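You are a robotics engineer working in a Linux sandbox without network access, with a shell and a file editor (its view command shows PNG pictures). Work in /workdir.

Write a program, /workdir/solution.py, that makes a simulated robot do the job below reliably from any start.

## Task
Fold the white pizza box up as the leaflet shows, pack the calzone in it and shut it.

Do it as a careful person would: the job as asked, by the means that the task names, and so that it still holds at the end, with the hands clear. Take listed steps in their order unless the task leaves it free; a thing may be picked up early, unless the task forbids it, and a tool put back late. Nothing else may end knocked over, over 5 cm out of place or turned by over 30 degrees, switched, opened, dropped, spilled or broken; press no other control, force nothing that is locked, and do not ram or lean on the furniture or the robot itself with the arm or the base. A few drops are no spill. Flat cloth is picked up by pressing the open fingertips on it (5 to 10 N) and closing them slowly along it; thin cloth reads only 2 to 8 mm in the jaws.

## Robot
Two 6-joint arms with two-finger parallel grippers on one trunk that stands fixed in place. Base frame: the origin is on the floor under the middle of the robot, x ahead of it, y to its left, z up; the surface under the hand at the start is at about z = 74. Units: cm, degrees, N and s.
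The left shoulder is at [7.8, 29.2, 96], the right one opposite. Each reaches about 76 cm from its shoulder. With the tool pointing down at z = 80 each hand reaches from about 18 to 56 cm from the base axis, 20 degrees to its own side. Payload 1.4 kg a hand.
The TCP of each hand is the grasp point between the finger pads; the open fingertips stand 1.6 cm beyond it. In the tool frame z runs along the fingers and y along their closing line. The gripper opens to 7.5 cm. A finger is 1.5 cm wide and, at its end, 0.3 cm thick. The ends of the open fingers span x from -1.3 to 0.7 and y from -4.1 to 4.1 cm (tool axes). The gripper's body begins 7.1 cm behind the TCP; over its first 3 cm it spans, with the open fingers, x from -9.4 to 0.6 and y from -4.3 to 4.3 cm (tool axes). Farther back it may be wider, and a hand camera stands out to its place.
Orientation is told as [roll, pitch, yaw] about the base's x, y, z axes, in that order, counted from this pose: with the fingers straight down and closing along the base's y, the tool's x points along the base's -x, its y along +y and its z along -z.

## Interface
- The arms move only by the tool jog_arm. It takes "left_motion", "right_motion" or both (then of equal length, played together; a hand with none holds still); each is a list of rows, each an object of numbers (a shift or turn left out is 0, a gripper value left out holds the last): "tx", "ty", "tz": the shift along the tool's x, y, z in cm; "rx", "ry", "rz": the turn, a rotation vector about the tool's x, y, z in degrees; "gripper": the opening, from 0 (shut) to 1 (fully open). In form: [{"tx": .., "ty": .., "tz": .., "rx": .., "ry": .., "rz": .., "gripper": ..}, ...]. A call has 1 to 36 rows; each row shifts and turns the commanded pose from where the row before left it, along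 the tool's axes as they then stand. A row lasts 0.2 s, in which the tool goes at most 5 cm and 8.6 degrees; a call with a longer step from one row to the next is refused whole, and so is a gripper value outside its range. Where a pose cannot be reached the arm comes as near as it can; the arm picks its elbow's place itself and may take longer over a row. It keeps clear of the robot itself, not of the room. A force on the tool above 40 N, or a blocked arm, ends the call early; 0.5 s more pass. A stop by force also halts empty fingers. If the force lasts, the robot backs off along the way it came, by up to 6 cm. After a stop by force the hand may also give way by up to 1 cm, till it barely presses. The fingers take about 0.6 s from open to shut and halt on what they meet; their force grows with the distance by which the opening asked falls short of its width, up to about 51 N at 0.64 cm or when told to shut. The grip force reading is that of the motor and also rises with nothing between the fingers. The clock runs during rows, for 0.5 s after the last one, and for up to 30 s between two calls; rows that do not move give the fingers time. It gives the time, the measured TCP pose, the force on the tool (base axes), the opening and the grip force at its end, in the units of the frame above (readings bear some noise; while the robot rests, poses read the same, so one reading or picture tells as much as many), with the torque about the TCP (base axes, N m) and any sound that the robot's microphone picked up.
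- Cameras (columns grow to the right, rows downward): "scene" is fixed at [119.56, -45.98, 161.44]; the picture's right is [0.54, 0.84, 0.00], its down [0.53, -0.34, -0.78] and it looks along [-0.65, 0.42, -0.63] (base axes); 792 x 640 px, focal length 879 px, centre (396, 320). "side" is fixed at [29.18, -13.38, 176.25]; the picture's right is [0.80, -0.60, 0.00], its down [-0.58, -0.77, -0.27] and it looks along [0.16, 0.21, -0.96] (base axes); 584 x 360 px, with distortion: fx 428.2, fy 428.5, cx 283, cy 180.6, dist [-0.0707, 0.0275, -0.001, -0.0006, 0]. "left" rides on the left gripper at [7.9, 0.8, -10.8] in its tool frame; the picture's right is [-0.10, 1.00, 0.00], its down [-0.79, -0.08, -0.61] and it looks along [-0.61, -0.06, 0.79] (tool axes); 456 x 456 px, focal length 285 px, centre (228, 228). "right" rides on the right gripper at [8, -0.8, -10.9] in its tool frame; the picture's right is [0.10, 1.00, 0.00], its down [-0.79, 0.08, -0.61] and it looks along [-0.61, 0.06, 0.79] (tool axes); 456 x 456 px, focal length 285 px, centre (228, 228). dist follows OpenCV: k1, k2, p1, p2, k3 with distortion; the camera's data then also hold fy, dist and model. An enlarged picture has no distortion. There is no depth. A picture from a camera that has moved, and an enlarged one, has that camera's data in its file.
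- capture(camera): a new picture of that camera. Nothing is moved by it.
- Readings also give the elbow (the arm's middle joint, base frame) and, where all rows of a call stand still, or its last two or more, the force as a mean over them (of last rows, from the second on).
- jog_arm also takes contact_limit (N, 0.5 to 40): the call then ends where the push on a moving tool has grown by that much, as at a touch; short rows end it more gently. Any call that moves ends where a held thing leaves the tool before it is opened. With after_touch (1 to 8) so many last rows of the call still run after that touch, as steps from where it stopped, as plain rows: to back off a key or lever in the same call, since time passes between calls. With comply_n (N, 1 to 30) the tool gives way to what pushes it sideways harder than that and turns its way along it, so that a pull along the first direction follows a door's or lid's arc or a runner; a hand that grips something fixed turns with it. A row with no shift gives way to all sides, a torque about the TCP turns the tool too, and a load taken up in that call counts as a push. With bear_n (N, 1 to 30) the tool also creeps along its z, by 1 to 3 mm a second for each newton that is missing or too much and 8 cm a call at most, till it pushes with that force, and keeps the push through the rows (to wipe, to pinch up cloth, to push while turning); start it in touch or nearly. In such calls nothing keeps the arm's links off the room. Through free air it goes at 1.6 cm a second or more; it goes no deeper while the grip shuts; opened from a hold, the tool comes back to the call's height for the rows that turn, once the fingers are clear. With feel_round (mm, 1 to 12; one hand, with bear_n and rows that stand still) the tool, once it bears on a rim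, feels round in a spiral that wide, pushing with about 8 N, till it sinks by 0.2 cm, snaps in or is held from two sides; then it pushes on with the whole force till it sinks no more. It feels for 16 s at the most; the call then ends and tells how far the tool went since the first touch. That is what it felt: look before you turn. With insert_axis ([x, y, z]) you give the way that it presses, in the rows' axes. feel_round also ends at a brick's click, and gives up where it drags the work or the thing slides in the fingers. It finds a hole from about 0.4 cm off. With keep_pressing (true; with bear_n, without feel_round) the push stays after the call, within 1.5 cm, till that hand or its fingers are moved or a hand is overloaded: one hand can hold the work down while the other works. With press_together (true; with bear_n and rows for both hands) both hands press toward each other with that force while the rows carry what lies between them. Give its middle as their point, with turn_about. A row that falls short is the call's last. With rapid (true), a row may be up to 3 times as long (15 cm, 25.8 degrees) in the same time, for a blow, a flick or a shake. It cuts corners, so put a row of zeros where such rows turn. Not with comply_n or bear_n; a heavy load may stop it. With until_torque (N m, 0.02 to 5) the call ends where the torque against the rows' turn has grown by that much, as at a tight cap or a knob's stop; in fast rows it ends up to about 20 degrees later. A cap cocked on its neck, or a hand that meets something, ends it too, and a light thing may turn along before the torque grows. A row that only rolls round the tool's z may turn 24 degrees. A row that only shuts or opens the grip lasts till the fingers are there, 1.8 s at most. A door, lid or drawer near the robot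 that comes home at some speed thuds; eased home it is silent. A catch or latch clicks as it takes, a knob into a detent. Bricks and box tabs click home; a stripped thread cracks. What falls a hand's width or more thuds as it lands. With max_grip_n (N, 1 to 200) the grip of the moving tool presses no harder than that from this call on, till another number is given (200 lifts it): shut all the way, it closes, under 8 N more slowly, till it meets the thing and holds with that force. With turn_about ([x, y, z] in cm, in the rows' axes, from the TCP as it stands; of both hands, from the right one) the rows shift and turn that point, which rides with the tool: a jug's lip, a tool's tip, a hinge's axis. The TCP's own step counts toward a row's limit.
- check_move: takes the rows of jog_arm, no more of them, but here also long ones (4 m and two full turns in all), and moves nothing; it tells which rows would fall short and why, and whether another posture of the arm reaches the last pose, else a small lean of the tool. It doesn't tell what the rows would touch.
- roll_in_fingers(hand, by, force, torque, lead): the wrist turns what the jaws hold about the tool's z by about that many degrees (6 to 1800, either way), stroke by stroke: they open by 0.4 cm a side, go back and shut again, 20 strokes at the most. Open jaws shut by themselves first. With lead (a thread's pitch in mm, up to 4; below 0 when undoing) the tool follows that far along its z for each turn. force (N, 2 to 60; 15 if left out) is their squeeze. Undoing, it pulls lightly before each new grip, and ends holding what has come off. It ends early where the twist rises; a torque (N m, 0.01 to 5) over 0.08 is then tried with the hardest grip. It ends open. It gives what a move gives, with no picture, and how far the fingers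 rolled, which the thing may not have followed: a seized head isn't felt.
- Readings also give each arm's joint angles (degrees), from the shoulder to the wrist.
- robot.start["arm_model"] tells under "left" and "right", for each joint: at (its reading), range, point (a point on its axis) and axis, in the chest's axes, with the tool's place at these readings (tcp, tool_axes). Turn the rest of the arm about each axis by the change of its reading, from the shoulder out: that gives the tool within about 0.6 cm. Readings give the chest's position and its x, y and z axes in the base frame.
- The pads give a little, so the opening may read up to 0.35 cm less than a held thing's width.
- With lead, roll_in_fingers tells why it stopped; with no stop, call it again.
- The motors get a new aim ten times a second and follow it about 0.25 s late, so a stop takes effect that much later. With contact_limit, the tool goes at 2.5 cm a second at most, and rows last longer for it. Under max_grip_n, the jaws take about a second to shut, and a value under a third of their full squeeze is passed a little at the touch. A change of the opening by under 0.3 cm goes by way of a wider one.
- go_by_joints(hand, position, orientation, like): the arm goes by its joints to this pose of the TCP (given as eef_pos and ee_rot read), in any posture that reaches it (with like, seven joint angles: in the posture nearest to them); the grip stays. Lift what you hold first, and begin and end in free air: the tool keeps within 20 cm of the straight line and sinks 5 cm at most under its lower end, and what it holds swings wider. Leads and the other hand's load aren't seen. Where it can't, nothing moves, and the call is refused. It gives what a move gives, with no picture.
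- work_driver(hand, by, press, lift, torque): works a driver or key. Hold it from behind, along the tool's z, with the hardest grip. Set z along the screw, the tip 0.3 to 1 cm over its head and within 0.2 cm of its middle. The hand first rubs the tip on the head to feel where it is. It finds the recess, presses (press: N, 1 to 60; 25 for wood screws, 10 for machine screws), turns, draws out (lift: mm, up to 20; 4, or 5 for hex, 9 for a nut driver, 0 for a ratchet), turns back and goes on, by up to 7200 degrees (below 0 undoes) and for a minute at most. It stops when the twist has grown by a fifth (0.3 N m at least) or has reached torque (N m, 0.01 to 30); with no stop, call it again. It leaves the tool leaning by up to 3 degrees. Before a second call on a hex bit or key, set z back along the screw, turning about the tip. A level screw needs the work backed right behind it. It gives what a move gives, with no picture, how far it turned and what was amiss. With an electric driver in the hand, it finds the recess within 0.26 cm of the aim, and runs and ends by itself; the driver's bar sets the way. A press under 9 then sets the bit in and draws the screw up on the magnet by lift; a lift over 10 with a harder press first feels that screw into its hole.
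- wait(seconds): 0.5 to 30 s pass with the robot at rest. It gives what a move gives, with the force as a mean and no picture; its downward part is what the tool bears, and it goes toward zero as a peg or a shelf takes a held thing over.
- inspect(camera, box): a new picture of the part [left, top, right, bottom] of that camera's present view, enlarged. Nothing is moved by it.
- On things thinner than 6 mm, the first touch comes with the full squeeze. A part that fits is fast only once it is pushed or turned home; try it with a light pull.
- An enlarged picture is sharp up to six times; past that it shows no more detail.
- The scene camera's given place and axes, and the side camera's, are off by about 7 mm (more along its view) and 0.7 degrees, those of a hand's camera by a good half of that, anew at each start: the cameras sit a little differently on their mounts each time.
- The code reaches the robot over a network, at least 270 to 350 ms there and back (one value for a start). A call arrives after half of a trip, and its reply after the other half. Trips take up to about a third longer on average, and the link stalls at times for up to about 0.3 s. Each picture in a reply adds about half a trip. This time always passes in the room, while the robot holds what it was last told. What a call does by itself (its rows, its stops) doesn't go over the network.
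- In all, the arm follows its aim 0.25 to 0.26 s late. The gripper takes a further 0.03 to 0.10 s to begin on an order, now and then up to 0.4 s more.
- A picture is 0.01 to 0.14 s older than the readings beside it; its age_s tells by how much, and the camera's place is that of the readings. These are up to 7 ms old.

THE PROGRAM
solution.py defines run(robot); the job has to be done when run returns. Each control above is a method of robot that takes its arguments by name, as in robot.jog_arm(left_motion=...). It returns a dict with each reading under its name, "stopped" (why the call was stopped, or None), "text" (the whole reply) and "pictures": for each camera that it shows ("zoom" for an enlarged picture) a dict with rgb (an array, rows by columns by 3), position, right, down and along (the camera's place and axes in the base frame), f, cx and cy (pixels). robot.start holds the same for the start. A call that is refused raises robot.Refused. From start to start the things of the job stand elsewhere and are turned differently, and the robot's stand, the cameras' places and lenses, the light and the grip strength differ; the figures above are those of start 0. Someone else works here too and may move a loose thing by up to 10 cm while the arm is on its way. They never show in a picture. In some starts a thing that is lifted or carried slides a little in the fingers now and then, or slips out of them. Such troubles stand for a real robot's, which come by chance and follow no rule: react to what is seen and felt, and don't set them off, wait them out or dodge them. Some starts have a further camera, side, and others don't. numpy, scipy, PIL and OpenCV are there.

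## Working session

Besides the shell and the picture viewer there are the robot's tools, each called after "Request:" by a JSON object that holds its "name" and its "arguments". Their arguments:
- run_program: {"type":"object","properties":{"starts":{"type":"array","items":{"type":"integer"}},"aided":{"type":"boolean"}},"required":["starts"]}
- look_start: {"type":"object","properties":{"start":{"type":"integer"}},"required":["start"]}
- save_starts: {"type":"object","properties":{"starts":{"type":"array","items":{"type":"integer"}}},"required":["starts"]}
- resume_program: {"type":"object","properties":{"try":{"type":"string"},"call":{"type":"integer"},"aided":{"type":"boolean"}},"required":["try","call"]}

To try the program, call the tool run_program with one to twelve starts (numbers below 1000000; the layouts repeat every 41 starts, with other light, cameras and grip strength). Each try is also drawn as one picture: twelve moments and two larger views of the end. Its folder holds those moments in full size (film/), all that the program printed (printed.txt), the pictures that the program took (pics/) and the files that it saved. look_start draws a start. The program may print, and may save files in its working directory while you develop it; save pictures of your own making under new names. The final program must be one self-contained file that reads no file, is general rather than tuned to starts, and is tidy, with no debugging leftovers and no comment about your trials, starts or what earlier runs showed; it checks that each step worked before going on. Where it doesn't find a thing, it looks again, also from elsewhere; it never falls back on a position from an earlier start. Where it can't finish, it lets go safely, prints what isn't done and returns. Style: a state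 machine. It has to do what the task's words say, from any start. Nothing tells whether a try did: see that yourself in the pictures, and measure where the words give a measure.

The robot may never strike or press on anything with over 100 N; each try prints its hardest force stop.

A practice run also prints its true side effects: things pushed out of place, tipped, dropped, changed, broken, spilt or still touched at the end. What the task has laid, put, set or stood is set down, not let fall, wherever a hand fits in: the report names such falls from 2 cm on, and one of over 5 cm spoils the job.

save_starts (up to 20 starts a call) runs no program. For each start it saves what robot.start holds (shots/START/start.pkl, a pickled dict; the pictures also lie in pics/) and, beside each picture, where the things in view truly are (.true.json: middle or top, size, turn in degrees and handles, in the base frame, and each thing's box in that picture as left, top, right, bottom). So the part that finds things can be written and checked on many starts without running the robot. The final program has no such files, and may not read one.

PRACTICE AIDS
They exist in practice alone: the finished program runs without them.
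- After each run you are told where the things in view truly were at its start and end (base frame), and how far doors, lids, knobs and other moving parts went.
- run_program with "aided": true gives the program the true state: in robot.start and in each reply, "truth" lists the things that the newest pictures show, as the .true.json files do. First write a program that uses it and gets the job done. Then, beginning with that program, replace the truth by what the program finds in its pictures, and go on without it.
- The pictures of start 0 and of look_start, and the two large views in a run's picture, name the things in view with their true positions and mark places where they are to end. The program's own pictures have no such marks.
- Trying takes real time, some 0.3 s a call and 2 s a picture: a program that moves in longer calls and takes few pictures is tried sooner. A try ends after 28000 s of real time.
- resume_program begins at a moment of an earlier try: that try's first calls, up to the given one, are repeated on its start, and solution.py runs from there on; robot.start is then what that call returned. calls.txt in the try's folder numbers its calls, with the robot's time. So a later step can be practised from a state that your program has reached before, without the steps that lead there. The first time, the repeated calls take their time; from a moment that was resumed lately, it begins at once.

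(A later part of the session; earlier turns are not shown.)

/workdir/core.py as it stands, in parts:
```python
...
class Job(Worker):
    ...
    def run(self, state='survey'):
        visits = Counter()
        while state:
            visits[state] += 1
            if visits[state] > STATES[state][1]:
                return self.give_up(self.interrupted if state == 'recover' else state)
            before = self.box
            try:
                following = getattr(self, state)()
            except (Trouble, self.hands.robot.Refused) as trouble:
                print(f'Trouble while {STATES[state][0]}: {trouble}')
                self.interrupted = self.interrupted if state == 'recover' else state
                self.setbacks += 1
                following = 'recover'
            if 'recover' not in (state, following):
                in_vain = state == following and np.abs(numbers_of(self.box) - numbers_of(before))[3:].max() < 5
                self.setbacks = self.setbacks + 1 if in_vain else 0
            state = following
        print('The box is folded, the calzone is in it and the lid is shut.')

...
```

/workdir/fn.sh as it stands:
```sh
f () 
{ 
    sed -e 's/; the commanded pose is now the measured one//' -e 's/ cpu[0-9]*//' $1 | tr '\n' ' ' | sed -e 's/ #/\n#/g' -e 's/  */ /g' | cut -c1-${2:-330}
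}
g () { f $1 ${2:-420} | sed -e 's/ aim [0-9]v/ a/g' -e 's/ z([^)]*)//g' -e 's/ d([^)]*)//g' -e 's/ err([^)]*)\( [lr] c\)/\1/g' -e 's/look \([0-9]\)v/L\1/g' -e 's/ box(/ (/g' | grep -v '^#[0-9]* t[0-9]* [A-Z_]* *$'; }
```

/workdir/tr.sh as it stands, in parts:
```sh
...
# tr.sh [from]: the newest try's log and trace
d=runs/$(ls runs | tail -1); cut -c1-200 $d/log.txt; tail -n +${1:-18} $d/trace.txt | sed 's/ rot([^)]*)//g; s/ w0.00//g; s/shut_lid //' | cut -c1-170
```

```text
truly, parts that move: white pizza box right side turns from 90 (shut) to 0 (open) degrees: -0 at the start, -0 to 158.7 on the way, 90.8 at the end; white pizza box back wall turns from 90 (shut) to 0 (open) degrees: -0 at the start, -1.5 to 90.5 on the way, 87.8 at the end; white pizza box right back ear turns from 90 (shut) to 0 (open) degrees: 0 at the start, -71.3 to 153 on the way, 89.5 at the end; white pizza box front wall turns from 90 (shut) to 0 (open) degrees: -0 at the start, -2.6 to 90.7 on the way, 89.5 at the end; white pizza box right front ear turns from 90 (shut) to 0 (open) degrees: -0 at the start, -71.4 to 159.9 on the way, 89.6 at the end; white pizza box left side turns from 90 (shut) to 0 (open) degrees: 0 at the start, 0 to 151.1 on the way, 89.7 at the end; white pizza box wall top turns from 90 (shut) to 0 (open) degrees: -0 at the start, -1 to 88.3 on the way, 86.3 at the end; white pizza box inner wall turns from 90 (shut) to 0 (open) degrees: -0 at the start, -0 to 134.2 on the way, 92.9 at the end

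start 234: the program ran to its end; ended at 1646 s after 834 calls; force stops 0; side effects: none; picture: runs/094_start234/film.png
truly, at the start (base frame, cm): white pizza box middle [34.4, 6.4, 74.1], turned 49.0 degrees; calzone middle [62.2, -11.1, 76.7], turned -137.0 degrees; white pizza box inside top [34.3, 6.5, 74.3], turned 49.0 degrees; white pizza box left front ear middle [36.0, -9.9, 74.1], turned to -0.0 degrees (shut 90.0, open 0.0); white pizza box back wall middle [25.4, 14.0, 74.1], turned to -0.0 degrees (shut 90.0, open 0.0); white pizza box right back ear middle [32.8, 22.6, 74.1], turned to 0.0 degrees (shut 90.0, open 0.0); white pizza box wall top middle [45.6, -3.3, 74.1], turned to -0.0 degrees (shut 90.0, open 0.0); white pizza box inner wall middle [47.9, -5.2, 74.1], turned to -0.0 degrees (shut 90.0, open 0.0); white pizza box left side middle [27.0, -2.2, 74.1], turned to 0.0 degrees (shut 90.0, open 0.0); white pizza box front wall middle [43.4, -1.3, 74.1], turned to -0.0 degrees (shut 90.0, open 0.0); white pizza box lid middle [16.8, 21.4, 74.1], turned to 0.0 degrees (shut 90.0, open 0.0); white pizza box right side middle [41.7, 15.0, 74.1], turned to 0.0 degrees (shut 90.0, open 0.0); white pizza box right lid wing middle [23.2, 29.4, 74.1], turned to 0.0 degrees (shut 90.0, open 0.0); white pizza box left back ear middle [18.1, 5.4, 74.1], turned to 0.0 degrees (shut 90.0, open 0.0); white pizza box left lid wing middle [9.9, 13.8, 74.1], turned to 0.0 degrees (shut 90.0, open 0.0); white pizza box lid flap middle [8.6, 28.4, 74.1], turned to 0.0 degrees (shut 90.0, open 0.0)
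truly, at the end (base frame, cm): white pizza box middle [33.3, -8.0, 74.1], turned 4.0 degrees; calzone middle [33.3, -7.8, 75.8], turned -68.0 degrees; white pizza box inside top [33.3, -7.9, 74.3], turned 4.0 degrees; white pizza box wall top middle [33.9, -16.9, 79.5], turned to 84.0 degrees (shut 90.0, open 0.0); white pizza box left front ear middle [28.2, -17.3, 76.8], turned to 89.6 degrees (shut 90.0, open 0.0); white pizza box front wall middle [33.9, -17.2, 76.8], turned to 89.5 degrees (shut 90.0, open 0.0); white pizza box inner wall middle [33.9, -16.5, 76.9], turned to 95.1 degrees (shut 90.0, open 0.0); white pizza box lid flap middle [33.8, -16.0, 76.6], turned to 85.5 degrees (shut 90.0, open 0.0); white pizza box right front ear middle [39.6, -16.4, 76.8], turned to 89.6 degrees (shut 90.0, open 0.0); white pizza box lid middle [33.2, -7.3, 79.1], turned to 94.3 degrees (shut 90.0, open 0.0); white pizza box left side middle [24.6, -8.6, 76.8], turned to 89.6 degrees (shut 90.0, open 0.0); white pizza box left lid wing middle [25.4, -8.2, 77.1], turned to 99.5 degrees (shut 90.0, open 0.0)
truly, parts that move: white pizza box left front ear turns from 90 (shut) to 0 (open) degrees: -0 at the start, -67.7 to 158.7 on the way, 89.6 at the end; white pizza box back wall turns from 90 (shut) to 0 (open) degrees: -0 at the start, -2 to 90.6 on the way, 87.8 at the end; white pizza box right back ear turns from 90 (shut) to 0 (open) degrees: 0 at the start, -73.5 to 155.8 on the way, 89.7 at the end; white pizza box wall top turns from 90 (shut) to 0 (open) degrees: -0 at the start, -0 to 87.2 on the way, 84 at the end; white pizza box inner wall turns from 90 (shut) to 0 (open) degrees: -0 at the start, -0.4 to 117.6 on the way, 95.1 at the end; white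 pizza box left side turns from 90 (shut) to 0 (open) degrees: 0 at the start, 0 to 158.2 on the way, 89.6 at the end; white pizza box front wall turns from 90 (shut) to 0 (open) degrees: -0 at the start, -0.8 to 90.6 on the way, 89.5 at the end; white pizza box lid turns from 90 (shut) to 0 (open) degrees: 0 at the start, -4.7 to 94.3 on the way, 94.3 at the end

start 205: the program ran to its end; ended at 1913 s after 1043 calls; force stops 0; side effects: none; picture: runs/094_start205/film.png
truly, at the start (base frame, cm): white pizza box middle [35.4, 15.1, 74.1], turned 70.0 degrees; calzone middle [58.7, -9.1, 76.7], turned -80.0 degrees; white pizza box inside top [35.2, 15.1, 74.3], turned 70.0 degrees; white pizza box back wall middle [24.3, 19.1, 74.1], turned to -0.0 degrees (shut 90.0, open 0.0); white pizza box right back ear middle [28.2, 29.7, 74.1], turned to 0.0 degrees (shut 90.0, open 0.0); white pizza box left back ear middle [20.5, 8.5, 74.1], turned to 0.0 degrees (shut 90.0, open 0.0); white pizza box right side middle [39.3, 25.7, 74.1], turned to 0.0 degrees (shut 90.0, open 0.0); white pizza box lid middle [13.7, 23.0, 74.1], turned to 0.0 degrees (shut 90.0, open 0.0); white pizza box left side middle [31.5, 4.5, 74.1], turned to 0.0 degrees (shut 90.0, open 0.0); white pizza box right lid wing middle [16.9, 32.8, 74.1], turned to 0.0 degrees (shut 90.0, open 0.0); white pizza box left lid wing middle [9.8, 13.5, 74.1], turned to 0.0 degrees (shut 90.0, open 0.0); white pizza box front wall middle [46.5, 11.0, 74.1], turned to -0.0 degrees (shut 90.0, open 0.0); white pizza box right front ear middle [50.3, 21.6, 74.1], turned to -0.0 degrees (shut 90.0, open 0.0); white pizza box wall top middle [49.3, 10.0, 74.1], turned to -0.0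 degrees (shut 90.0, open 0.0); white pizza box left front ear middle [42.5, 0.4, 74.1], turned to -0.0 degrees (shut 90.0, open 0.0); white pizza box inner wall middle [52.1, 9.0, 74.1], turned to -0.0 degrees (shut 90.0, open 0.0)
truly, at the end (base frame, cm): white pizza box middle [35.1, -4.9, 74.1], turned -12.0 degrees; calzone middle [34.6, -4.6, 75.8], turned -45.0 degrees; white pizza box inside top [35.1, -4.7, 74.3], turned -12.0 degrees; pizza box leaflet middle [56.5, 37.6, 87.3], turned -55.0 degrees; white pizza box wall top middle [33.2, -13.5, 79.5], turned to 82.1 degrees (shut 90.0, open 0.0); white pizza box front wall middle [33.1, -13.9, 76.8], turned to 89.5 degrees (shut 90.0, open 0.0); white pizza box inner wall middle [33.3, -13.2, 76.9], turned to 97.1 degrees (shut 90.0, open 0.0); white pizza box left front ear middle [27.6, -12.3, 76.8], turned to 89.6 degrees (shut 90.0, open 0.0); white pizza box right front ear middle [38.7, -14.7, 76.7], turned to 89.6 degrees (shut 90.0, open 0.0); white pizza box lid flap middle [33.4, -12.7, 76.6], turned to 86.0 degrees (shut 90.0, open 0.0)
truly, parts that move: white pizza box back wall turns from 90 (shut) to 0 (open) degrees: -0 at the start, -2.1 to 90.5 on the way, 88.1 at the end; white pizza box right back ear turns from 90 (shut) to 0 (open) degrees: 0 at the start, -72.4 to 155.7 on the way, 90 at the end; white pizza box left back ear turns from 90 (shut) to 0 (open) degrees: 0 at the start, -49.8 to 161.8 on the way, 91.1 at the end; white pizza box right side turns from 90 (shut) to 0 (open) degrees: 0 at the start, 0 to 159 on the way, 91 at the end; white pizza box lid turns from 90 (shut) to 0 (open) degrees: 0 at the start, -2.1 to 93.9 on the way, 93.9 at the end; white pizza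 box left side turns from 90 (shut) to 0 (open) degrees: 0 at the start, 0 to 152.3 on the way, 89.6 at the end; white pizza box right lid wing turns from 90 (shut) to 0 (open) degrees: 0 at the start, 0 to 159.5 on the way, 95.2 at the end; white pizza box left lid wing turns from 90 (shut) to 0 (open) degrees: 0 at the start, -0.3 to 165.8 on the way, 91.8 at the end

start 207: the program ran to its end; ended at 1597 s after 878 calls; force stops 0; side effects: none; picture: runs/094_start207/film.png
truly, at the start (base frame, cm): white pizza box middle [37.8, 5.1, 74.1], turned 16.0 degrees; calzone middle [70.5, -13.7, 76.7], turned -47.0 degrees; white pizza box inside top [37.7, 5.3, 74.3], turned 16.0 degrees; white pizza box back wall middle [34.5, 16.5, 74.1], turned to -0.0 degrees (shut 90.0, open 0.0); white pizza box left back ear middle [23.7, 13.3, 74.1], turned to 0.0 degrees (shut 90.0, open 0.0); white pizza box left side middle [26.9, 2.0, 74.1], turned to -0.0 degrees (shut 90.0, open 0.0); white pizza box lid middle [31.4, 27.4, 74.1], turned to 0.0 degrees (shut 90.0, open 0.0); white pizza box left lid wing middle [21.5, 24.9, 74.1], turned to 0.0 degrees (shut 90.0, open 0.0); white pizza box right back ear middle [45.4, 19.5, 74.1], turned to 0.0 degrees (shut 90.0, open 0.0); white pizza box right side middle [48.6, 8.2, 74.1], turned to 0.0 degrees (shut 90.0, open 0.0); white pizza box right lid wing middle [41.2, 30.5, 74.1], turned to 0.0 degrees (shut 90.0, open 0.0); white pizza box front wall middle [41.0, -6.2, 74.1], turned to -0.0 degrees (shut 90.0, open 0.0); white pizza box left front ear middle [30.1, -9.3, 74.1], turned to -0.0 degrees (shut 90.0, open 0.0); white pizza box wall top middle [41.8, -9.1, 74.1], turned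 to -0.0 degrees (shut 90.0, open 0.0); white pizza box lid flap middle [28.5, 37.8, 74.1], turned to 0.0 degrees (shut 90.0, open 0.0); white pizza box right front ear middle [51.8, -3.1, 74.1], turned to -0.0 degrees (shut 90.0, open 0.0)
truly, at the end (base frame, cm): white pizza box middle [41.1, -10.1, 74.1], turned 24.0 degrees; calzone middle [43.0, -9.8, 75.8], turned 19.0 degrees; white pizza box inside top [41.0, -10.0, 74.3], turned 24.0 degrees; white pizza box left front ear middle [39.4, -20.5, 76.8], turned to 89.6 degrees (shut 90.0, open 0.0); pizza box leaflet middle [60.5, 33.0, 87.3], turned -54.0 degrees; white pizza box wall top middle [44.7, -18.2, 79.5], turned to 86.2 degrees (shut 90.0, open 0.0); white pizza box left side middle [33.2, -13.6, 76.8], turned to 89.6 degrees (shut 90.0, open 0.0); white pizza box left lid wing middle [33.5, -13.0, 77.0], turned to 92.7 degrees (shut 90.0, open 0.0); white pizza box front wall middle [44.8, -18.5, 76.8], turned to 89.5 degrees (shut 90.0, open 0.0); white pizza box inner wall middle [44.5, -17.9, 76.9], turned to 93.1 degrees (shut 90.0, open 0.0); white pizza box lid flap middle [44.3, -17.5, 76.6], turned to 85.3 degrees (shut 90.0, open 0.0); white pizza box lid middle [40.8, -9.5, 79.1], turned to 94.4 degrees (shut 90.0, open 0.0)
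truly, parts that move: white pizza box back wall turns from 90 (shut) to 0 (open) degrees: -0 at the start, -0.2 to 90.5 on the way, 87.8 at the end; white pizza box left back ear turns from 90 (shut) to 0 (open) degrees: 0 at the start, -32.8 to 159.6 on the way, 89.7 at the end; white pizza box left side turns from 90 (shut) to 0 (open) degrees: -0 at the start, -0 to 147.9 on the way, 89.6 at the end; white pizza box lid turns from 90 (shut) to 0 (open) degrees: 0 at the start, -2.7 to 94.4 on the way, 94.4 at the end; white pizza box left lid wing turns from 90 (shut) to 0 (open) degrees: 0 at the start, 0 to 155.8 on the way, 92.7 at the end; white pizza box right back ear turns from 90 (shut) to 0 (open) degrees: 0 at the start, -62 to 149.1 on the way, 89.5 at the end; white pizza box right side turns from 90 (shut) to 0 (open) degrees: 0 at the start, 0 to 155.9 on the way, 91 at the end; white pizza box right lid wing turns from 90 (shut) to 0 (open) degrees: 0 at the start, 0 to 163.2 on the way, 90.9 at the end

start 209: the program ran to its end; ended at 2031 s after 1072 calls; force stops 1, the hardest at 40 N; side effects: none; picture: runs/094_start209/film.png
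truly, at the start (base frame, cm): white pizza box middle [49.2, 16.6, 74.1], turned -13.0 degrees; calzone middle [53.8, -17.3, 76.7], turned -132.0 degrees; white pizza box inside top [49.3, 16.8, 74.3], turned -13.0 degrees; white pizza box left side middle [38.2, 19.2, 74.1], turned to -0.0 degrees (shut 90.0, open 0.0); white pizza box left back ear middle [40.9, 30.6, 74.1], turned to 0.0 degrees (shut 90.0, open 0.0); white pizza box back wall middle [51.9, 28.1, 74.1], turned to -0.0 degrees (shut 90.0, open 0.0); white pizza box left front ear middle [35.5, 7.7, 74.1], turned to -0.0 degrees (shut 90.0, open 0.0); white pizza box left lid wing middle [44.5, 41.8, 74.1], turned to 0.0 degrees (shut 90.0, open 0.0); white pizza box lid middle [54.5, 39.1, 74.1], turned to 0.0 degrees (shut 90.0, open 0.0); white pizza box front wall middle [46.5, 5.1, 74.1], turned to -0.0 degrees (shut 90.0, open 0.0); white pizza box wall top middle [45.9, 2.2, 74.1], turned to -0.0 degrees (shut 90.0, open 0.0); white pizza box right side middle [60.2, 14.0, 74.1], turned to 0.0 degrees (shut 90.0, open 0.0); white pizza box right back ear middle [62.9, 25.5, 74.1], turned to 0.0 degrees (shut 90.0, open 0.0); white pizza box inner wall middle [45.2, -0.7, 74.1], turned to -0.0 degrees (shut 90.0, open 0.0); white pizza box right lid wing middle [64.6, 37.1, 74.1], turned to 0.0 degrees (shut 90.0, open 0.0); white pizza box right front ear middle [57.6, 2.6, 74.1], turned to -0.0 degrees (shut 90.0, open 0.0)
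truly, at the end (base frame, cm): white pizza box middle [49.6, 9.8, 74.1], turned 153.0 degrees; white pizza box inside top [49.6, 9.7, 74.3], turned 153.0 degrees; white pizza box wall top middle [53.7, 17.7, 79.5], turned to 81.0 degrees (shut 90.0, open 0.0); white pizza box right front ear middle [48.6, 20.3, 76.8], turned to 89.6 degrees (shut 90.0, open 0.0); white pizza box inner wall middle [53.5, 17.3, 76.9], turned to 98.2 degrees (shut 90.0, open 0.0); white pizza box front wall middle [53.8, 18.0, 76.8], turned to 89.5 degrees (shut 90.0, open 0.0); white pizza box lid flap middle [53.3, 16.9, 76.6], turned to 85.4 degrees (shut 90.0, open 0.0); white pizza box lid middle [49.3, 9.2, 79.1], turned to 94.4 degrees (shut 90.0, open 0.0); white pizza box left front ear middle [58.8, 15.0, 76.8], turned to 89.6 degrees (shut 90.0, open 0.0); white pizza box right lid wing middle [42.4, 13.1, 77.0], turned to 97.3 degrees (shut 90.0, open 0.0); white pizza box right side middle [41.9, 13.8, 76.8], turned to 89.7 degrees (shut 90.0, open 0.0); white pizza box left lid wing middle [56.7, 5.7, 77.0], turned to 91.6 degrees (shut 90.0, open 0.0); white pizza box left side middle [57.3, 5.8, 76.8], turned to 89.7 degrees (shut 90.0, open 0.0); white pizza box right back ear middle [40.5, 4.6, 76.8], turned to 90.0 degrees (shut 90.0, open 0.0); white pizza box back wall middle [45.4, 1.6, 76.8], turned to 87.8 degrees (shut 90.0, open 0.0); white pizza box left back ear middle [50.7, -0.7, 76.8], turned to 90.1 degrees (shut 90.0, open 0.0)
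truly, parts that move: white pizza box left side turns from 90 (shut) to 0 (open) degrees: -0 at the start, -0 to 138.2 on the way, 89.7 at the end; white pizza box left back ear turns from 90 (shut) to 0 (open) degrees: 0 at the start, -7.3 to 162.2 on the way, 90.1 at the end; white pizza box back wall turns from 90 (shut) to 0 (open) degrees: -0 at the start, -1.3 to 90.6 on the way, 87.8 at the end; white pizza box left front ear turns from 90 (shut) to 0 (open) degrees: -0 at the start, -7.3 to 157.2 on the way, 89.6 at the end; white pizza box left lid wing turns from 90 (shut) to 0 (open) degrees: 0 at the start, 0 to 158.7 on the way, 91.6 at the end; white pizza box lid turns from 90 (shut) to 0 (open) degrees: 0 at the start, -2.7 to 94.4 on the way, 94.4 at the end; white pizza box front wall turns from 90 (shut) to 0 (open) degrees: -0 at the start, -0.2 to 92.5 on the way, 89.5 at the end; white pizza box wall top turns from 90 (shut) to 0 (open) degrees: -0 at the start, -0.2 to 81.9 on the way, 81 at the end

start 210: the program ran to its end; ended at 1646 s after 870 calls; force stops 0; side effects: none; picture: runs/094_start210/film.png
truly, at the start (base frame, cm): white pizza box middle [29.2, 7.2, 74.1], turned 46.0 degrees; calzone middle [66.6, -18.5, 76.7], turned 19.0 degrees; white pizza box inside top [29.1, 7.3, 74.3], turned 46.0 degrees; white pizza box left front ear middle [29.7, -9.1, 74.1], turned to -0.0 degrees (shut 90.0, open 0.0); white pizza box inner wall middle [41.9, -5.2, 74.1], turned to -0.0 degrees (shut 90.0, open 0.0); white pizza box right side middle [37.1, 15.3, 74.1], turned to 0.0 degrees (shut 90.0, open 0.0); white pizza box wall top middle [39.8, -3.2, 74.1], turned to -0.0 degrees (shut 90.0, open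 0.0); white pizza box back wall middle [20.8, 15.5, 74.1], turned to -0.0 degrees (shut 90.0, open 0.0); white pizza box right back ear middle [28.7, 23.5, 74.1], turned to 0.0 degrees (shut 90.0, open 0.0); white pizza box front wall middle [37.7, -1.1, 74.1], turned to -0.0 degrees (shut 90.0, open 0.0); white pizza box right front ear middle [45.5, 7.0, 74.1], turned to -0.0 degrees (shut 90.0, open 0.0); white pizza box left side middle [21.3, -0.9, 74.1], turned to 0.0 degrees (shut 90.0, open 0.0); white pizza box left back ear middle [12.9, 7.3, 74.1], turned to 0.0 degrees (shut 90.0, open 0.0); white pizza box lid middle [12.7, 23.4, 74.1], turned to 0.0 degrees (shut 90.0, open 0.0); white pizza box right lid wing middle [19.6, 31.0, 74.1], turned to 0.0 degrees (shut 90.0, open 0.0); pizza box leaflet middle [57.9, 22.4, 87.3], turned -42.0 degrees
truly, at the end (base frame, cm): white pizza box middle [41.1, -16.3, 74.1], turned 12.0 degrees; calzone middle [41.0, -16.1, 75.8], turned 19.0 degrees; white pizza box inside top [41.1, -16.2, 74.3], turned 12.0 degrees; white pizza box lid flap middle [42.8, -24.1, 79.5], turned to 91.6 degrees (shut 90.0, open 0.0); white pizza box wall top middle [43.0, -25.0, 79.4], turned to 91.0 degrees (shut 90.0, open 0.0); white pizza box back wall middle [39.1, -7.3, 76.8], turned to 87.1 degrees (shut 90.0, open 0.0); white pizza box right back ear middle [44.9, -6.5, 76.8], turned to 89.4 degrees (shut 90.0, open 0.0); white pizza box lid middle [40.9, -15.5, 80.6], turned to 85.4 degrees (shut 90.0, open 0.0); white pizza box inner wall middle [42.9, -24.6, 76.8], turned to 88.2 degrees (shut 90.0, open 0.0); white pizza box front wall middle [43.1, -25.3, 76.8], turned to 89.5 degrees (shut 90.0, open 0.0); white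 pizza box left back ear middle [33.7, -8.9, 76.8], turned to 89.4 degrees (shut 90.0, open 0.0); white pizza box left front ear middle [37.4, -26.2, 76.8], turned to 89.6 degrees (shut 90.0, open 0.0); white pizza box right front ear middle [48.6, -23.8, 76.8], turned to 89.6 degrees (shut 90.0, open 0.0); white pizza box right lid wing middle [48.8, -14.4, 78.6], turned to 97.7 degrees (shut 90.0, open 0.0); white pizza box left lid wing middle [33.1, -17.9, 78.6], turned to 90.7 degrees (shut 90.0, open 0.0); white pizza box right side middle [49.6, -14.5, 76.8], turned to 89.3 degrees (shut 90.0, open 0.0)
truly, parts that move: white pizza box left front ear turns from 90 (shut) to 0 (open) degrees: -0 at the start, -71 to 158.9 on the way, 89.6 at the end; white pizza box inner wall turns from 90 (shut) to 0 (open) degrees: -0 at the start, -0.7 to 111.5 on the way, 88.2 at the end; white pizza box right side turns from 90 (shut) to 0 (open) degrees: 0 at the start, 0 to 147.3 on the way, 89.3 at the end; white pizza box wall top turns from 90 (shut) to 0 (open) degrees: -0 at the start, -0 to 98 on the way, 91 at the end; white pizza box back wall turns from 90 (shut) to 0 (open) degrees: -0 at the start, -0.7 to 90.5 on the way, 87.1 at the end; white pizza box right back ear turns from 90 (shut) to 0 (open) degrees: 0 at the start, -29.8 to 157.6 on the way, 89.4 at the end; white pizza box front wall turns from 90 (shut) to 0 (open) degrees: -0 at the start, -5.4 to 90.7 on the way, 89.5 at the end; white pizza box right front ear turns from 90 (shut) to 0 (open) degrees: -0 at the start, -29.9 to 154 on the way, 89.6 at the end

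start 211: the program ran to its end; ended at 1796 s after 942 calls; force stops 0; side effects: none; picture: runs/094_start211/film.png
truly, at the start (base frame, cm): white pizza box middle [43.2, 12.7, 74.1], turned 75.0 degrees; calzone middle [60.4, -13.2, 76.7], turned 24.0 degrees; white pizza box inside top [43.0, 12.7, 74.3], turned 75.0 degrees; white pizza box back wall middle [31.8, 15.7, 74.1], turned to -0.0 degrees (shut 90.0, open 0.0); white pizza box right back ear middle [34.7, 26.6, 74.1], turned to 0.0 degrees (shut 90.0, open 0.0); white pizza box right side middle [46.1, 23.6, 74.1], turned to 0.0 degrees (shut 90.0, open 0.0); white pizza box lid middle [20.8, 18.6, 74.1], turned to 0.0 degrees (shut 90.0, open 0.0); white pizza box right lid wing middle [23.1, 28.6, 74.1], turned to 0.0 degrees (shut 90.0, open 0.0); white pizza box left back ear middle [28.9, 4.8, 74.1], turned to 0.0 degrees (shut 90.0, open 0.0); white pizza box left side middle [40.3, 1.8, 74.1], turned to 0.0 degrees (shut 90.0, open 0.0); white pizza box left lid wing middle [17.9, 8.8, 74.1], turned to 0.0 degrees (shut 90.0, open 0.0); white pizza box front wall middle [54.6, 9.7, 74.1], turned to -0.0 degrees (shut 90.0, open 0.0); white pizza box right front ear middle [57.5, 20.6, 74.1], turned to -0.0 degrees (shut 90.0, open 0.0); white pizza box lid flap middle [10.4, 21.4, 74.1], turned to 0.0 degrees (shut 90.0, open 0.0); white pizza box wall top middle [57.5, 8.9, 74.1], turned to -0.0 degrees (shut 90.0, open 0.0); pizza box leaflet middle [60.4, 38.3, 87.3], turned -52.0 degrees
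truly, at the end (base frame, cm): white pizza box middle [36.7, 4.5, 74.1], turned 14.0 degrees; calzone middle [37.0, 4.5, 75.8], turned 1.0 degrees; white pizza box inside top [36.7, 4.7, 74.3], turned 14.0 degrees; pizza box leaflet middle [60.4, 38.3, 87.3], turned -52.0 degrees; white pizza box back wall middle [34.5, 13.5, 76.8], turned to 88.2 degrees (shut 90.0, open 0.0); white pizza box right back ear middle [40.1, 14.4, 76.7], turned to 90.0 degrees (shut 90.0, open 0.0); white pizza box left back ear middle [29.0, 11.7, 76.8], turned to 90.5 degrees (shut 90.0, open 0.0)
truly, parts that move: white pizza box back wall turns from 90 (shut) to 0 (open) degrees: -0 at the start, -2.2 to 90.6 on the way, 88.2 at the end; white pizza box right back ear turns from 90 (shut) to 0 (open) degrees: 0 at the start, -69.6 to 157.1 on the way, 90 at the end; white pizza box right side turns from 90 (shut) to 0 (open) degrees: 0 at the start, 0 to 158.2 on the way, 91.2 at the end; white pizza box lid turns from 90 (shut) to 0 (open) degrees: 0 at the start, -2.5 to 93.9 on the way, 93.9 at the end; white pizza box right lid wing turns from 90 (shut) to 0 (open) degrees: 0 at the start, 0 to 159.2 on the way, 93.3 at the end; white pizza box left back ear turns from 90 (shut) to 0 (open) degrees: 0 at the start, -71.5 to 158.6 on the way, 90.5 at the end; white pizza box left side turns from 90 (shut) to 0 (open) degrees: 0 at the start, 0 to 158.7 on the way, 89.6 at the end; white pizza box left lid wing turns from 90 (shut) to 0 (open) degrees: 0 at the start, 0 to 167.4 on the way, 99.7 at the end
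```

```bash
cd /workdir; . ./fn.sh; for n in 213 214 226 230 232 234 205 207 209 210 211; do echo "== $n: $(grep -a -c Trouble runs/094_start$n/log.txt) troubles; $(grep -a -o 'Trouble while [a-z ]*: .*' runs/094_start$n/log.txt | sed 's/Trouble while //' | cut -c1-90 | tr '\n' '|') $(tail -2 runs/094_start$n/log.txt | tr '\n' ' ' | cut -c1-100)"; done; for n in 214 226 230 210; do echo "== $n" $(grep -a -o " lf=[0-9]*" runs/094_start$n/log.txt | tr -d '\n'); grep -a "shut_lid . goal.* [lr] goal" runs/094_start$n/trace.txt | sed -e 's/.*|//' | head -24 | tr '\n' ';' | sed -e 's/  */ /g' -e 's/[lr][bf]e[0-9]* //g' -e 's/[lr]lw[0-9]* //g' -e 's/b(-\?[0-9.]* \([-0-9.]*\) [-0-9.]*)/[\1]/g'; echo; done; g runs/094_start231/log.txt 170 | sed -n '5,40p' | cut -c1-150
```

```text
== 213: 1 troubles; folding the ears in: an ear has jammed| The box is folded, the calzone is in it and the lid is shut. END t1716 cpu82 calls 926 pics 348 
== 214: 6 troubles; raising the side walls: a hand was stopped: stopped in row 2 (right hand): the arm was blo|raising the side walls: a hand was stopped: stopped in row 3 (left hand): the force on the|raising the side walls: a hand was stopped: stopped in row 2 (right hand): the arm was blo|raising the side walls: a hand was stopped: stopped in row 1 (right hand): the arm was blo|shutting the lid: the box is not as it was|shutting the lid: the flap does not go in behind the front wall| STOPPED END t2156 cpu128 calls 1123 pics 482 
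== 226: 6 troubles; folding the ears in: an ear has jammed|shutting the lid: the flap does not go in behind the front wall|shutting the lid: a wing has caught on a side wall|shutting the lid: a wing has caught on a side wall|shutting the lid: a wing has caught on a side wall|shutting the lid: a wing has caught on a side wall| STOPPED END t1850 cpu94 calls 1076 pics 443 
== 230: 2 troubles; folding the wings of the lid: the left hand was stopped: out of reach|shutting the lid: the flap does not go in behind the front wall| The box is folded, the calzone is in it and the lid is shut. END t1636 cpu96 calls 855 pics 335 
== 232: 2 troubles; folding the ears in: an ear has jammed|folding the wings of the lid: the left hand was stopped: out of reach| The box is folded, the calzone is in it and the lid is shut. END t1848 cpu100 calls 996 pics 395 
== 234: 0 troubles;  The box is folded, the calzone is in it and the lid is shut. END t1643 cpu84 calls 834 pics 335 
== 205: 1 troubles; folding the ears in: an ear has jammed| The box is folded, the calzone is in it and the lid is shut. END t1911 cpu105 calls 1043 pics 415 
== 207: 1 troubles; shutting the lid: the box is not as it was| The box is folded, the calzone is in it and the lid is shut. END t1594 cpu87 calls 878 pics 362 
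== 209: 1 troubles; raising the side walls: the left hand was stopped: stopped in row 14 (left hand): the forc| The box is folded, the calzone is in it and the lid is shut. END t2030 cpu127 calls 1072 pics 464 
== 210: 2 troubles; folding the ears in: an ear has jammed|shutting the lid: the flap does not go in behind the front wall| The box is folded, the calzone is in it and the lid is shut. END t1645 cpu88 calls 870 pics 355 
== 211: 1 troubles; folding the ears in: an ear has jammed| The box is folded, the calzone is in it and the lid is shut. END t1794 cpu95 calls 942 pics 392 
== 214 lf=0 lf=20 lf=60
 [-0.4] ; [-0.4] ; lf64 [-0.4] ; lf78 [-0.4] ; lf89 [-0.4] ; lf100 [-0.5] ; [-0.5] ; l66 [-0.6] ; l69 [-0.7] ; lf102 [-0.9] ; lf106 [-1.2] ; l72 lf108 [-1.2] ; bw87 l88 lf118 [-0.9] ; [-0.9] ; lf114 [-0.7] ;
== 226 lf=21 lf=62 lf=67
 [-0.1] ; lf60 [-0.1] ; lf63 [-0.1] ; lf77 [-0.1] ; lf96 [-0.1] ; lf104 [-0.1] ; lf105 [-0.1] ; l67 lf110 [-0.5] ; l70 [-0.7] ; [-0.7] ; [-0.7] ; bw87 l83 lf118 [-0.4] ; l86 lf109 [0.2] ; [0.2] ;
== 230 lf=18 lf=59 lf=49 lf=61 lf=88
 [-0.5] ; l64 lf66 [-0.5] ; lf80 [-0.5] ; bw88 l66 lf88 [-0.5] ; lf98 [-0.5] ; [-0.5] ; bw90 [-0.5] ; l69 [-0.7] ; lf103 [-1.2] ; l72 lf109 [-1.3] ; lf113 [-1.3] ; iw91 bw87 l89 lf111 [-0.4] ; lf100 [-0.3] ; l91 lf88 [0.3] ;
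== 210 lf=17 lf=30 lf=62 lf=92
 [-0.1] ; lf71 [-0.1] ; lf83 [-0.1] ; lf98 [-0.1] ; lf109 [-0.1] ; [-0.1] ; l67 [-0.4] ; l70 [-0.5] ; lf108 [-0.5] ; [-0.5] ; bw87 l87 [0.0] ; [0.3] ; lf101 [0.6] ;
#72 t178 RAISE_SIDES goal (38.6 14.8 41.6) 1s slide a Eiw+10 l c0.0 L6 Efw-5 (35.9 15.8 45.2) a l c0.4 d
#106 t250 RAISE_SIDES a err(0.3 0.0 -0.4) Ers-4 l c0.4 L6 err(-0.1 -0.9 -3.7) Efw-13 Eiw+13 Elfe-7 Ers-4 BAD (35.4 14.8 41.0)
#120 t272 RAISE_SIDES a err(0.8 -0.4 -0.8) Efw-10 Eiw+14 Elfe-7 BAD l c0.0 a err(0.0 -1.0 -3.6) Efw-12 Eiw+13 Elfe-6 BAD r c1.
#168 t376 RAISE_SIDES a err(0.6 -0.3 -0.7) Eiw-18 Elfe-6 BAD l c0.0 a err(-0.5 -0.5 -3.6) Eiw-18 Elfe-6 BAD r c1.6 z(0.5 0.5 -0.
#215 t472 RAISE_SIDES a err(0.2 0.3 -0.6) Eiw-19 Elfe-7 Elbe-4 BAD l c0.5 L6 err(-0.3 -0.5 -3.5) Eiw-18 Elfe-7 Elbe-4 Ers+11 Er
#232 t510 RAISE_SIDES a err(0.6 -0.4 0.2) Eiw-17 Elfe-6 Elbe-4 Ers+11 Erfe-16 BAD l c0.4 L9 err(-0.2 0.4 -0.0) Eiw-11 Elfe-7 El
#254 t594 RAISE_SIDES a Eiw-11 Elfe-7 Elbe-4 Ers+9 Erlw-12 Erfe-16 Erbe-7 BAD l c0.0 a err(-0.0 -0.7 -2.7) Eiw-11 Elfe-5 Ers+6 
#298 t700 RECOVER L7 err(0.4 0.0 -0.9) Eiw-16 Elbe-5 Ers-8 Erlw-11 Erfe-14 Erbe-10 BAD (36.8 16.9 44.9) ls=59 lfe=1 lbe=0
#309 t720 RAISE_SIDES a err(0.4 0.0 -0.9) Eiw-16 Elbe-5 Ers-8 Erlw-11 Erfe-14 Erbe-10 BAD l c0.5 Trouble while raising the side walls: the box is n
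#315 t748 RECOVER L9 err(0.5 -0.2 -0.3) Eiw-14 Elbe-4 Ers-8 Erlw-11 Erfe-14 Erbe-10 BAD (37.0 16.6 45.5) 
#328 t800 RAISE_SIDES a err(0.5 -0.2 -0.3) Eiw-14 Elbe-4 Ers-8 Erlw-11 Erfe-14 Erbe-10 BAD l c0.0 Trouble while raising the side walls: the box is no
#334 t814 RECOVER L4 err(0.1 -0.2 -2.0) Eiw-15 Els-5 Elbe-4 Ers-8 Erlw-11 Erfe-14 Erbe-9 BAD (36.5 16.6 43.8) 
#338 t814 RAISE_SIDES a err(0.8 -0.3 -0.5) Eiw-14 Els-5 Elbe-4 Ers-8 Erlw-11 Erfe-14 Erbe-9 BAD l c0.4 L9 err(-0.0 0.2 -1.1) Ei
#360 t894 RAISE_SIDES a Eiw-14 Els-4 Erlw-10 Erfe-9 Erbe-9 BAD l c0.0 a err(-0.3 -0.2 -3.3) Efw-5 Eiw-7 Els-4 Erlw-10 Erfe-9 E
#405 t1010 RAISE_SIDES a err(0.5 -0.3 -0.9) Eiw-5 Erlw-9 Erfe-9 Erbe-6 l c0.3 a err(0.5 -0.3 -0.9) Eiw-5 Erlw-9 Erfe-9 Erbe-6 
#415 t1030 RECOVER L4 err(0.3 -0.3 -1.7) Efw-4 Ers+4 Erlw-8 Erfe-9 Erbe-6 (36.6 16.8 44.1) 
#420 t1038 RAISE_SIDES goal (34.6 14.8 72.1) 1s carry a err(-0.0 0.5 -0.2) Efw-4 Ers+4 Erlw-8 Erfe-9 Erbe-6 r c0.0 L5 err(-0.1 
#469 t1146 RAISE_SIDES a Efw-5 Eiw+4 l c0.3 Trouble while raising the side walls: the box is not as it was
#475 t1155 RECOVER L8 err(0.5 -0.4 -0.5) Efw-5 Eiw+4 Els-4 (35.4 14.9 70.7) 
#485 t1178 RAISE_SIDES a err(0.5 -0.4 -0.5) Efw-5 Eiw+4 Els-4 l c0.3 Trouble while raising the side walls: the box is not as it was STOPPED END t11
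```

```bash
cd /workdir; for n in 210 226 230; do echo "== $n"; grep -a "shut_lid" runs/094_start$n/trace.txt | awk '/ [lr] goal.* [lr] goal/{c++} c>=6 && k<14 {k++; print}' | sed -e 's/shut_lid//' -e 's/rot([^)]*)//g' -e 's/ w0.00//g' -e 's/goal(-\?0\.[0-9]/(/g' -e 's/[lr][bf]e[0-9]* //g' -e 's/  */ /g' | cut -c1-170; done; tail -5 runs/094_start210/log.txt | cut -c1-200
```

```text
== 210
837 l ( -3.4 10.8) lag(0.0 -0.2 -0.4) f(-0 0 -2) r ( -7.3 6.0) lag(0.1 -0.4 -0.1) f(0 2 4) | b(0.1 -0.1 -0.0) 
839 l ( -3.7 10.2) lag(-0.1 0.1 -0.5) f(0 -1 -3) r ( -7.4 5.3) lag(-0.2 -0.1 -0.2) f(0 1 4) | l67 b(0.3 -0.4 0.6) 
841 l ( -3.9 9.5) lag(-0.1 0.2 -0.5) f(0 -2 -4) r ( -7.6 4.7) lag(-0.1 -0.1 0.1) f(-0 1 3) | l70 b(0.3 -0.5 0.3) 
843 l ( -3.9 9.5) lag(-0.1 0.2 -0.5) f(0 -2 -4) r ( -7.6 4.7) lag(-0.1 0.0 0.0) f(-0 1 4) | lf108 b(0.3 -0.5 0.3) 
845 l ( -3.9 9.5) lag(-0.1 0.2 -0.4) f(0 -2 -4) r ( -7.6 4.7) lag(-0.2 0.0 0.0) f(-0 1 4) | b(0.3 -0.5 0.3) 
847 l ( -4.1 8.8) lag(0.0 -0.0 0.8) f(0 -2 -6) r ( -7.6 4.7) lag(0.1 0.2 0.3) f(-1 1 4) | bw87 l87 b(0.0 0.0 -0.4) 
849 l ( -4.1 8.8) lag(0.3 -0.7 2.1) f(-0 0 -5) r ( -7.6 4.7) lag(0.2 -0.0 0.0) f(-1 1 5) | b(-0.0 0.3 -0.7) 
851 l ( -4.1 8.8) lag(0.3 -0.9 1.9) f(-1 2 -2) r ( -7.6 4.7) lag(0.2 -0.1 -0.2) f(-0 1 5) | lf101 b(-0.0 0.6 -0.7) 
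853 l ( 35.5 9.3) lag(-0.1 0.2 0.0) f(0 0 0) | lf92 b(0.0 1.4 -1.0) 
== 226
937 l ( -3.2 11.5) lag(-0.1 -0.1 0.0) f(-0 -1 -2) r ( -6.8 6.6) lag(0.0 0.1 0.1) f(0 4 2) | lf104 b(0.0 -0.1 1.5) 
939 l ( -3.5 10.8) lag(-0.1 -0.3 -0.4) f(-0 -2 -2) r ( -7.1 6.0) lag(-0.1 -0.2 -0.2) f(0 4 3) | lf105 b(0.1 -0.1 1.5) 
941 l ( -3.7 10.2) lag(-0.2 0.1 -0.4) f(0 -3 -4) r ( -7.2 5.4) lag(-0.1 -0.3 0.1) f(0 3 2) | l67 lf110 b(0.2 -0.5 1.5) 
943 l ( -3.9 9.5) lag(-0.1 0.3 -0.6) f(0 -3 -5) r ( -7.4 4.7) lag(-0.0 -0.2 0.1) f(0 2 3) | l70 b(0.1 -0.7 0.8) 
945 l ( -3.9 9.5) lag(-0.1 0.3 -0.5) f(0 -4 -5) r ( -7.4 4.7) lag(0.1 -0.1 0.2) f(-0 2 4) | b(0.1 -0.7 0.9) 
947 l ( -3.9 9.5) lag(-0.1 0.4 -0.5) f(0 -3 -6) r ( -7.4 4.7) lag(0.1 -0.1 0.2) f(-0 2 4) | b(0.1 -0.7 0.9) 
949 l ( -4.1 8.9) lag(0.1 -0.1 1.0) f(0 -3 -8) r ( -7.4 4.7) lag(0.1 -0.1 -0.0) f(-0 1 5) | bw87 l83 lf118 b(-0.0 -0.4 0.6) 
951 l ( -4.1 8.9) lag(0.5 -0.8 1.6) f(-1 -1 -5) r ( -7.4 4.7) lag(0.1 -0.1 -0.1) f(-0 1 5) | l86 lf109 b(-0.3 0.2 0.5) 
953 l ( -4.1 8.9) lag(0.5 -0.8 1.5) f(-1 -0 -3) r ( -7.4 4.7) lag(0.1 -0.1 -0.2) f(-0 1 4) | b(-0.3 0.2 0.6) 
955 l ( 35.7 9.1) lag(0.0 0.2 0.1) f(0 0 0) | bw52 l50 b(-0.3 1.2 0.6) 
964 r ( -12.9 3.1) lag(-0.1 0.2 -0.5) f(0 0 0) | lf67 b(0.2 0.2 0.4) 
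966 r ( -10.0 3.1) lag(0.1 -0.0 0.1) f(0 0 0) | b(0.2 0.2 0.4) 
970 l ( 13.1 18.0) lag(-0.2 0.1 -0.8) f(0 0 0) | b(-0.0 0.2 0.2) 
972 l ( 10.1 18.0) lag(0.5 0.1 0.2) f(0 0 0) | b(-0.0 0.2 0.2) 
== 230
826 l ( -7.4 6.1) lag(-0.1 -0.2 -0.1) f(-0 2 3) r ( -3.3 10.8) lag(0.1 -0.5 -0.2) f(1 -0 -1) | b(0.1 -0.5 -1.3) 
828 l ( -7.6 5.4) lag(0.1 -0.1 0.0) f(-0 2 3) r ( -3.6 10.1) lag(0.2 -0.2 -0.4) f(0 -2 -3) | bw90 b(0.0 -0.5 -1.7) 
830 l ( -7.8 4.8) lag(0.1 0.1 0.1) f(-0 2 3) r ( -3.8 9.5) lag(0.2 0.1 -0.5) f(-0 -3 -4) | l69 b(0.0 -0.7 -1.7) 
832 l ( -7.8 4.8) lag(0.2 0.3 0.4) f(-0 2 4) r ( -4.0 8.7) lag(0.2 0.3 -0.8) f(-0 -4 -6) | lf103 b(-0.1 -1.2 -2.0) 
834 l ( -7.8 4.8) lag(0.1 0.2 0.3) f(0 2 4) r ( -4.0 8.7) lag(0.1 0.6 -0.4) f(-0 -4 -7) | l72 lf109 b(-0.1 -1.3 -1.7) 
836 l ( -7.8 4.8) lag(0.1 -0.0 0.3) f(1 2 5) r ( -4.0 8.7) lag(0.1 0.5 -0.3) f(0 -3 -6) | lf113 b(-0.0 -1.3 -1.7) 
838 l ( -8.0 5.1) lag(-0.3 -0.1 0.2) f(1 1 6) r ( -4.2 7.8) lag(-0.6 -0.6 2.1) f(1 -1 -7) | iw91 bw87 l89 lf111 b(0.3 -0.4 -0.7) 
840 l ( -8.0 5.1) lag(-0.2 0.1 -0.1) f(1 1 6) r ( -4.2 7.8) lag(-0.5 -0.7 1.9) f(1 1 -4) | lf100 b(0.3 -0.3 -0.3) 
842 l ( -8.0 5.1) lag(0.5 -0.5 -1.3) f(0 1 6) r ( -4.2 7.8) lag(-0.7 -1.2 2.2) f(1 2 -1) | l91 lf88 b(0.4 0.3 -0.7) 
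844 r ( 35.8 8.9) lag(-0.1 -0.1 0.2) f(0 0 0) | b(0.4 0.3 -0.7) 
#858 t1610 cpu78 SHUT_LID
#858 t1610 cpu78 FINISH
   look 7v Elf-25 Elbe-15 Erbe+5 BAD box(41.0 -16.6 12.2) bw=87 rbe=89
The box is folded, the calzone is in it and the lid is shut.
END t1645 cpu88 calls 870 pics 355
```

```bash
cd /workdir; awk '$1>=955 && $1<=1000' runs/094_start226/trace.txt | sed -e 's/shut_lid//' -e 's/rot([^)]*)//g' -e 's/ w0.00//g' -e 's/  */ /g' | cut -c1-130; tail -22 runs/094_start226/log.txt | grep -a "look\|aim" | cut -c1-150; . ./fn.sh; g runs/094_start214/log.txt 300 | tail -5;  g runs/094_start207/log.txt 300 | tail -5; head -24 runs/094_start231/log.txt | cut -c1-250
```

```text
955 l goal(0.0 35.7 9.1) lag(0.0 0.2 0.1) f(0 0 0) | bw52 l50 b(-0.3 1.2 0.6) 
956 recover r goal(-0.4 -8.5 10.0) lag(-0.2 -0.4 -0.2) f(0 0 0) 
964 r goal(-0.0 -12.9 3.1) lag(-0.1 0.2 -0.5) f(0 0 0) | lf67 b(0.2 0.2 0.4) 
966 r goal(-0.0 -10.0 3.1) lag(0.1 -0.0 0.1) f(0 0 0) | b(0.2 0.2 0.4) 
970 l goal(-0.0 13.1 18.0) lag(-0.2 0.1 -0.8) f(0 0 0) | b(-0.0 0.2 0.2) 
972 l goal(-0.0 10.1 18.0) lag(0.5 0.1 0.2) f(0 0 0) | b(-0.0 0.2 0.2) 
974 l goal(-0.0 6.9 17.9) lag(0.4 0.3 0.3) f(-0 -1 -0) | bw60 l53 b(-0.0 0.2 0.2) 
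976 l goal(-0.0 3.7 17.1) lag(0.2 0.0 0.1) f(0 0 0) | bw66 l57 b(-0.1 -0.1 0.2) 
978 l goal(-0.0 0.8 15.9) lag(-0.8 -0.3 -2.0) f(1 1 0) | lbe93 b(0.8 -0.8 -4.5) tilt6 
980 l goal(-0.0 0.8 15.9) lag(-0.5 0.3 -1.2) f(0 -3 -3) | bw72 lbe98 b(0.8 -1.0 -4.6) 
982 l goal(-0.0 0.8 15.9) lag(-0.5 0.6 -1.1) f(-0 -2 -3) | lbe101 b(0.8 -1.0 -4.6) 
984 l goal(-0.0 13.6 26.0) lag(0.1 0.4 0.6) f(0 0 0) | l50 llw93 lbe89 b(0.8 -0.9 -4.6) 
985 recover r goal(-0.6 -11.7 10.0) lag(0.2 -0.3 0.4) f(0 0 0) 
993 r goal(-0.0 -13.0 3.1) lag(-0.3 0.2 -0.5) f(0 0 0) | bw51 b(0.1 0.2 0.6) 
995 r goal(-0.0 -10.1 3.1) lag(0.3 -0.1 -0.0) f(0 0 0) | b(0.1 0.2 0.6) 
   aim 1v l c0.7 z(-0.1 -0.6 -0.8) d(0.0 -0.1 0.0)
   look 4v Ebw-23 BAD box(43.3 -0.5 6.5) bw=73
   aim 1v r c1.2 z(0.0 0.4 -0.9) d(-0.1 -0.1 -0.1)
   aim 4v err(-0.1 -0.0 -0.9) l c1.5 z(0.3 -0.6 -0.7) d(-0.0 0.0 0.1)
   look 4v Ebw-17 BAD box(44.0 -1.2 2.7) bw=68
   aim 1v r c1.1 z(0.0 0.4 -0.9) d(-0.0 -0.3 -0.1)
   aim 1v err(-0.1 -0.1 -0.9) l c1.2 z(0.3 -0.5 -0.8) d(-0.1 -0.1 -0.1)
   look 4v Ebw-20 BAD box(44.8 -2.2 -2.3) bw=71 llw=92
   aim 1v r c1.3 z(-0.0 0.7 -0.7) d(0.3 -0.2 -0.1)
   aim 1v l c1.1 z(0.3 -0.5 -0.8) d(0.0 0.0 0.0)
#1001 t2010 PACK calzone (45.3 22.1 74.3 -41.7) ([46.3, 19.7, 75.8], 144.0) calzone (45.3 22.1 74.3 -41.7) ([46.3, 19.7, 75.8], 144.0) calzone (45.2 21.4 74.3 -38.0) ([46.3, 19.7, 75.8], 144.0)
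#1020 t2040 PACK calzone (45.9 20.3 74.3 62.3) ([46.4, 19.4, 75.6], -121.0) calzone (45.9 20.3 74.3 62.3) ([46.4, 19.4, 75.6], -121.0)
#1024 t2040 SHUT_LID goal (45.5 11.7 163.6) 4s carry a err(5.5 -5.7 -14.7) BAD l c0.0 Trouble while shutting the lid: the box is not as it was
#1029 t2048 RECOVER L6 err(-0.2 -0.3 0.2) (43.9 23.1 146.5) 
#1035 t2048 SHUT_LID goal (43.9 19.1 166.5) 3s carry a l c0.0 L4 err(-0.1 -0.3 -0.1) (44.0 19.5 167.6) a l c1.0 a r c1.7 Trouble while 
#771 t1468 PACK calzone (43.0 -9.8 74.3 23.4) ([43.4, -9.8, 75.8], 20.0) calzone (43.0 -9.8 74.3 23.4) ([43.4, -9.8, 75.8], 20.0)
#775 t1468 SHUT_LID a err(2.7 0.6 4.5) BAD r c1.7 Trouble while shutting the lid: the box is not as it was
#780 t1473 RECOVER L4 err(0.4 0.3 -0.3) (41.5 -8.9 26.5) 
#784 t1473 SHUT_LID a r c1.0 a l c1.0 L6 err(-0.1 0.3 0.1) Elf-21 Elbe+7 BAD (40.6 -8.6 25.9) wt=86 iw=93 bw=88 l=94 lf=85 lbe=90 rlw=91
#872 t1585 FINISH L4 El-4 Elf-20 Elbe-14 Erbe-14 BAD (40.7 -9.1 25.1) bw=88 The box is folded, the calzone is in it and the lid is shut. END t1594 calls 878 pics 362 
#0 t0 cpu0 SURVEY
   calibrate box (30.5 16.3 39.1) leaf [ 53.65  37.1  -49.3 ] board [ 56.2  -12.65  -7.5 ] edge None
#8 t7 cpu1 CALIBRATE
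   crease_front box (30.4 17.3 42.2) leaf [ 52.3   39.35 -45.91] board [ 57.1   -8.6  -11.25] edge (48, np.float64(11.0))
   gauge [-0.43  1.82  3.66]
    scene (0.0 -0.0 0.0 0.0 0.0 0.0)
    side (0.0 -0.0 -0.0 0.0 0.0 0.0)
    left (-0.3 0.3 0.0 -0.0 -0.1 0.3 3.0 -0.1 1.2 1.5 -2.0 0.4 0.0 0.0 -0.1 0.3 -0.4 0.0)
    right (-0.1 -0.0 0.1 0.4 -0.1 0.3 3.3 -1.0 0.9 -5.7 -0.3 2.4 0.0 0.1 -0.1 -0.3 0.3 -0.0)
#43 t107 cpu11 CREASE_FRONT
   aim 1v r c1.1 z(0.3 0.0 -0.9) d(-0.2 -0.1 -0.0)
   look 4v err(-0.5 -0.3 -3.4) Eiw-15 BAD box(30.1 16.7 39.1) iw=16
#55 t134 cpu12 CREASE_FRONT
   aim 1v err(-0.2 0.3 -0.8) Eiw-15 BAD r c1.3 z(0.2 0.1 -1.0) d(1.0 1.0 -0.0)
   look 6v err(0.1 -0.3 -0.9) Eiw+10 box(30.6 16.8 41.6) iw=27
#72 t178 cpu18 CREASE_FRONT
#72 t178 cpu18 RAISE_SIDES
   goal (38.6 14.8 41.6) 1s
   slide
   aim 1v Eiw+10 l c0.0 z(0.0 0.0 -1.0) d(-0.2 0.4 0.0)
   look 6v Efw-5 box(35.9 15.8 45.2) 
   aim 1v l c0.4 z(0.1 0.0 -1.0) d(0.1 0.1 -0.0)
   look 4v err(0.0 -1.0 -4.0) Ers-4 BAD box(35.7 14.7 41.1) ls=7
#106 t250 cpu30 RAISE_SIDES
```

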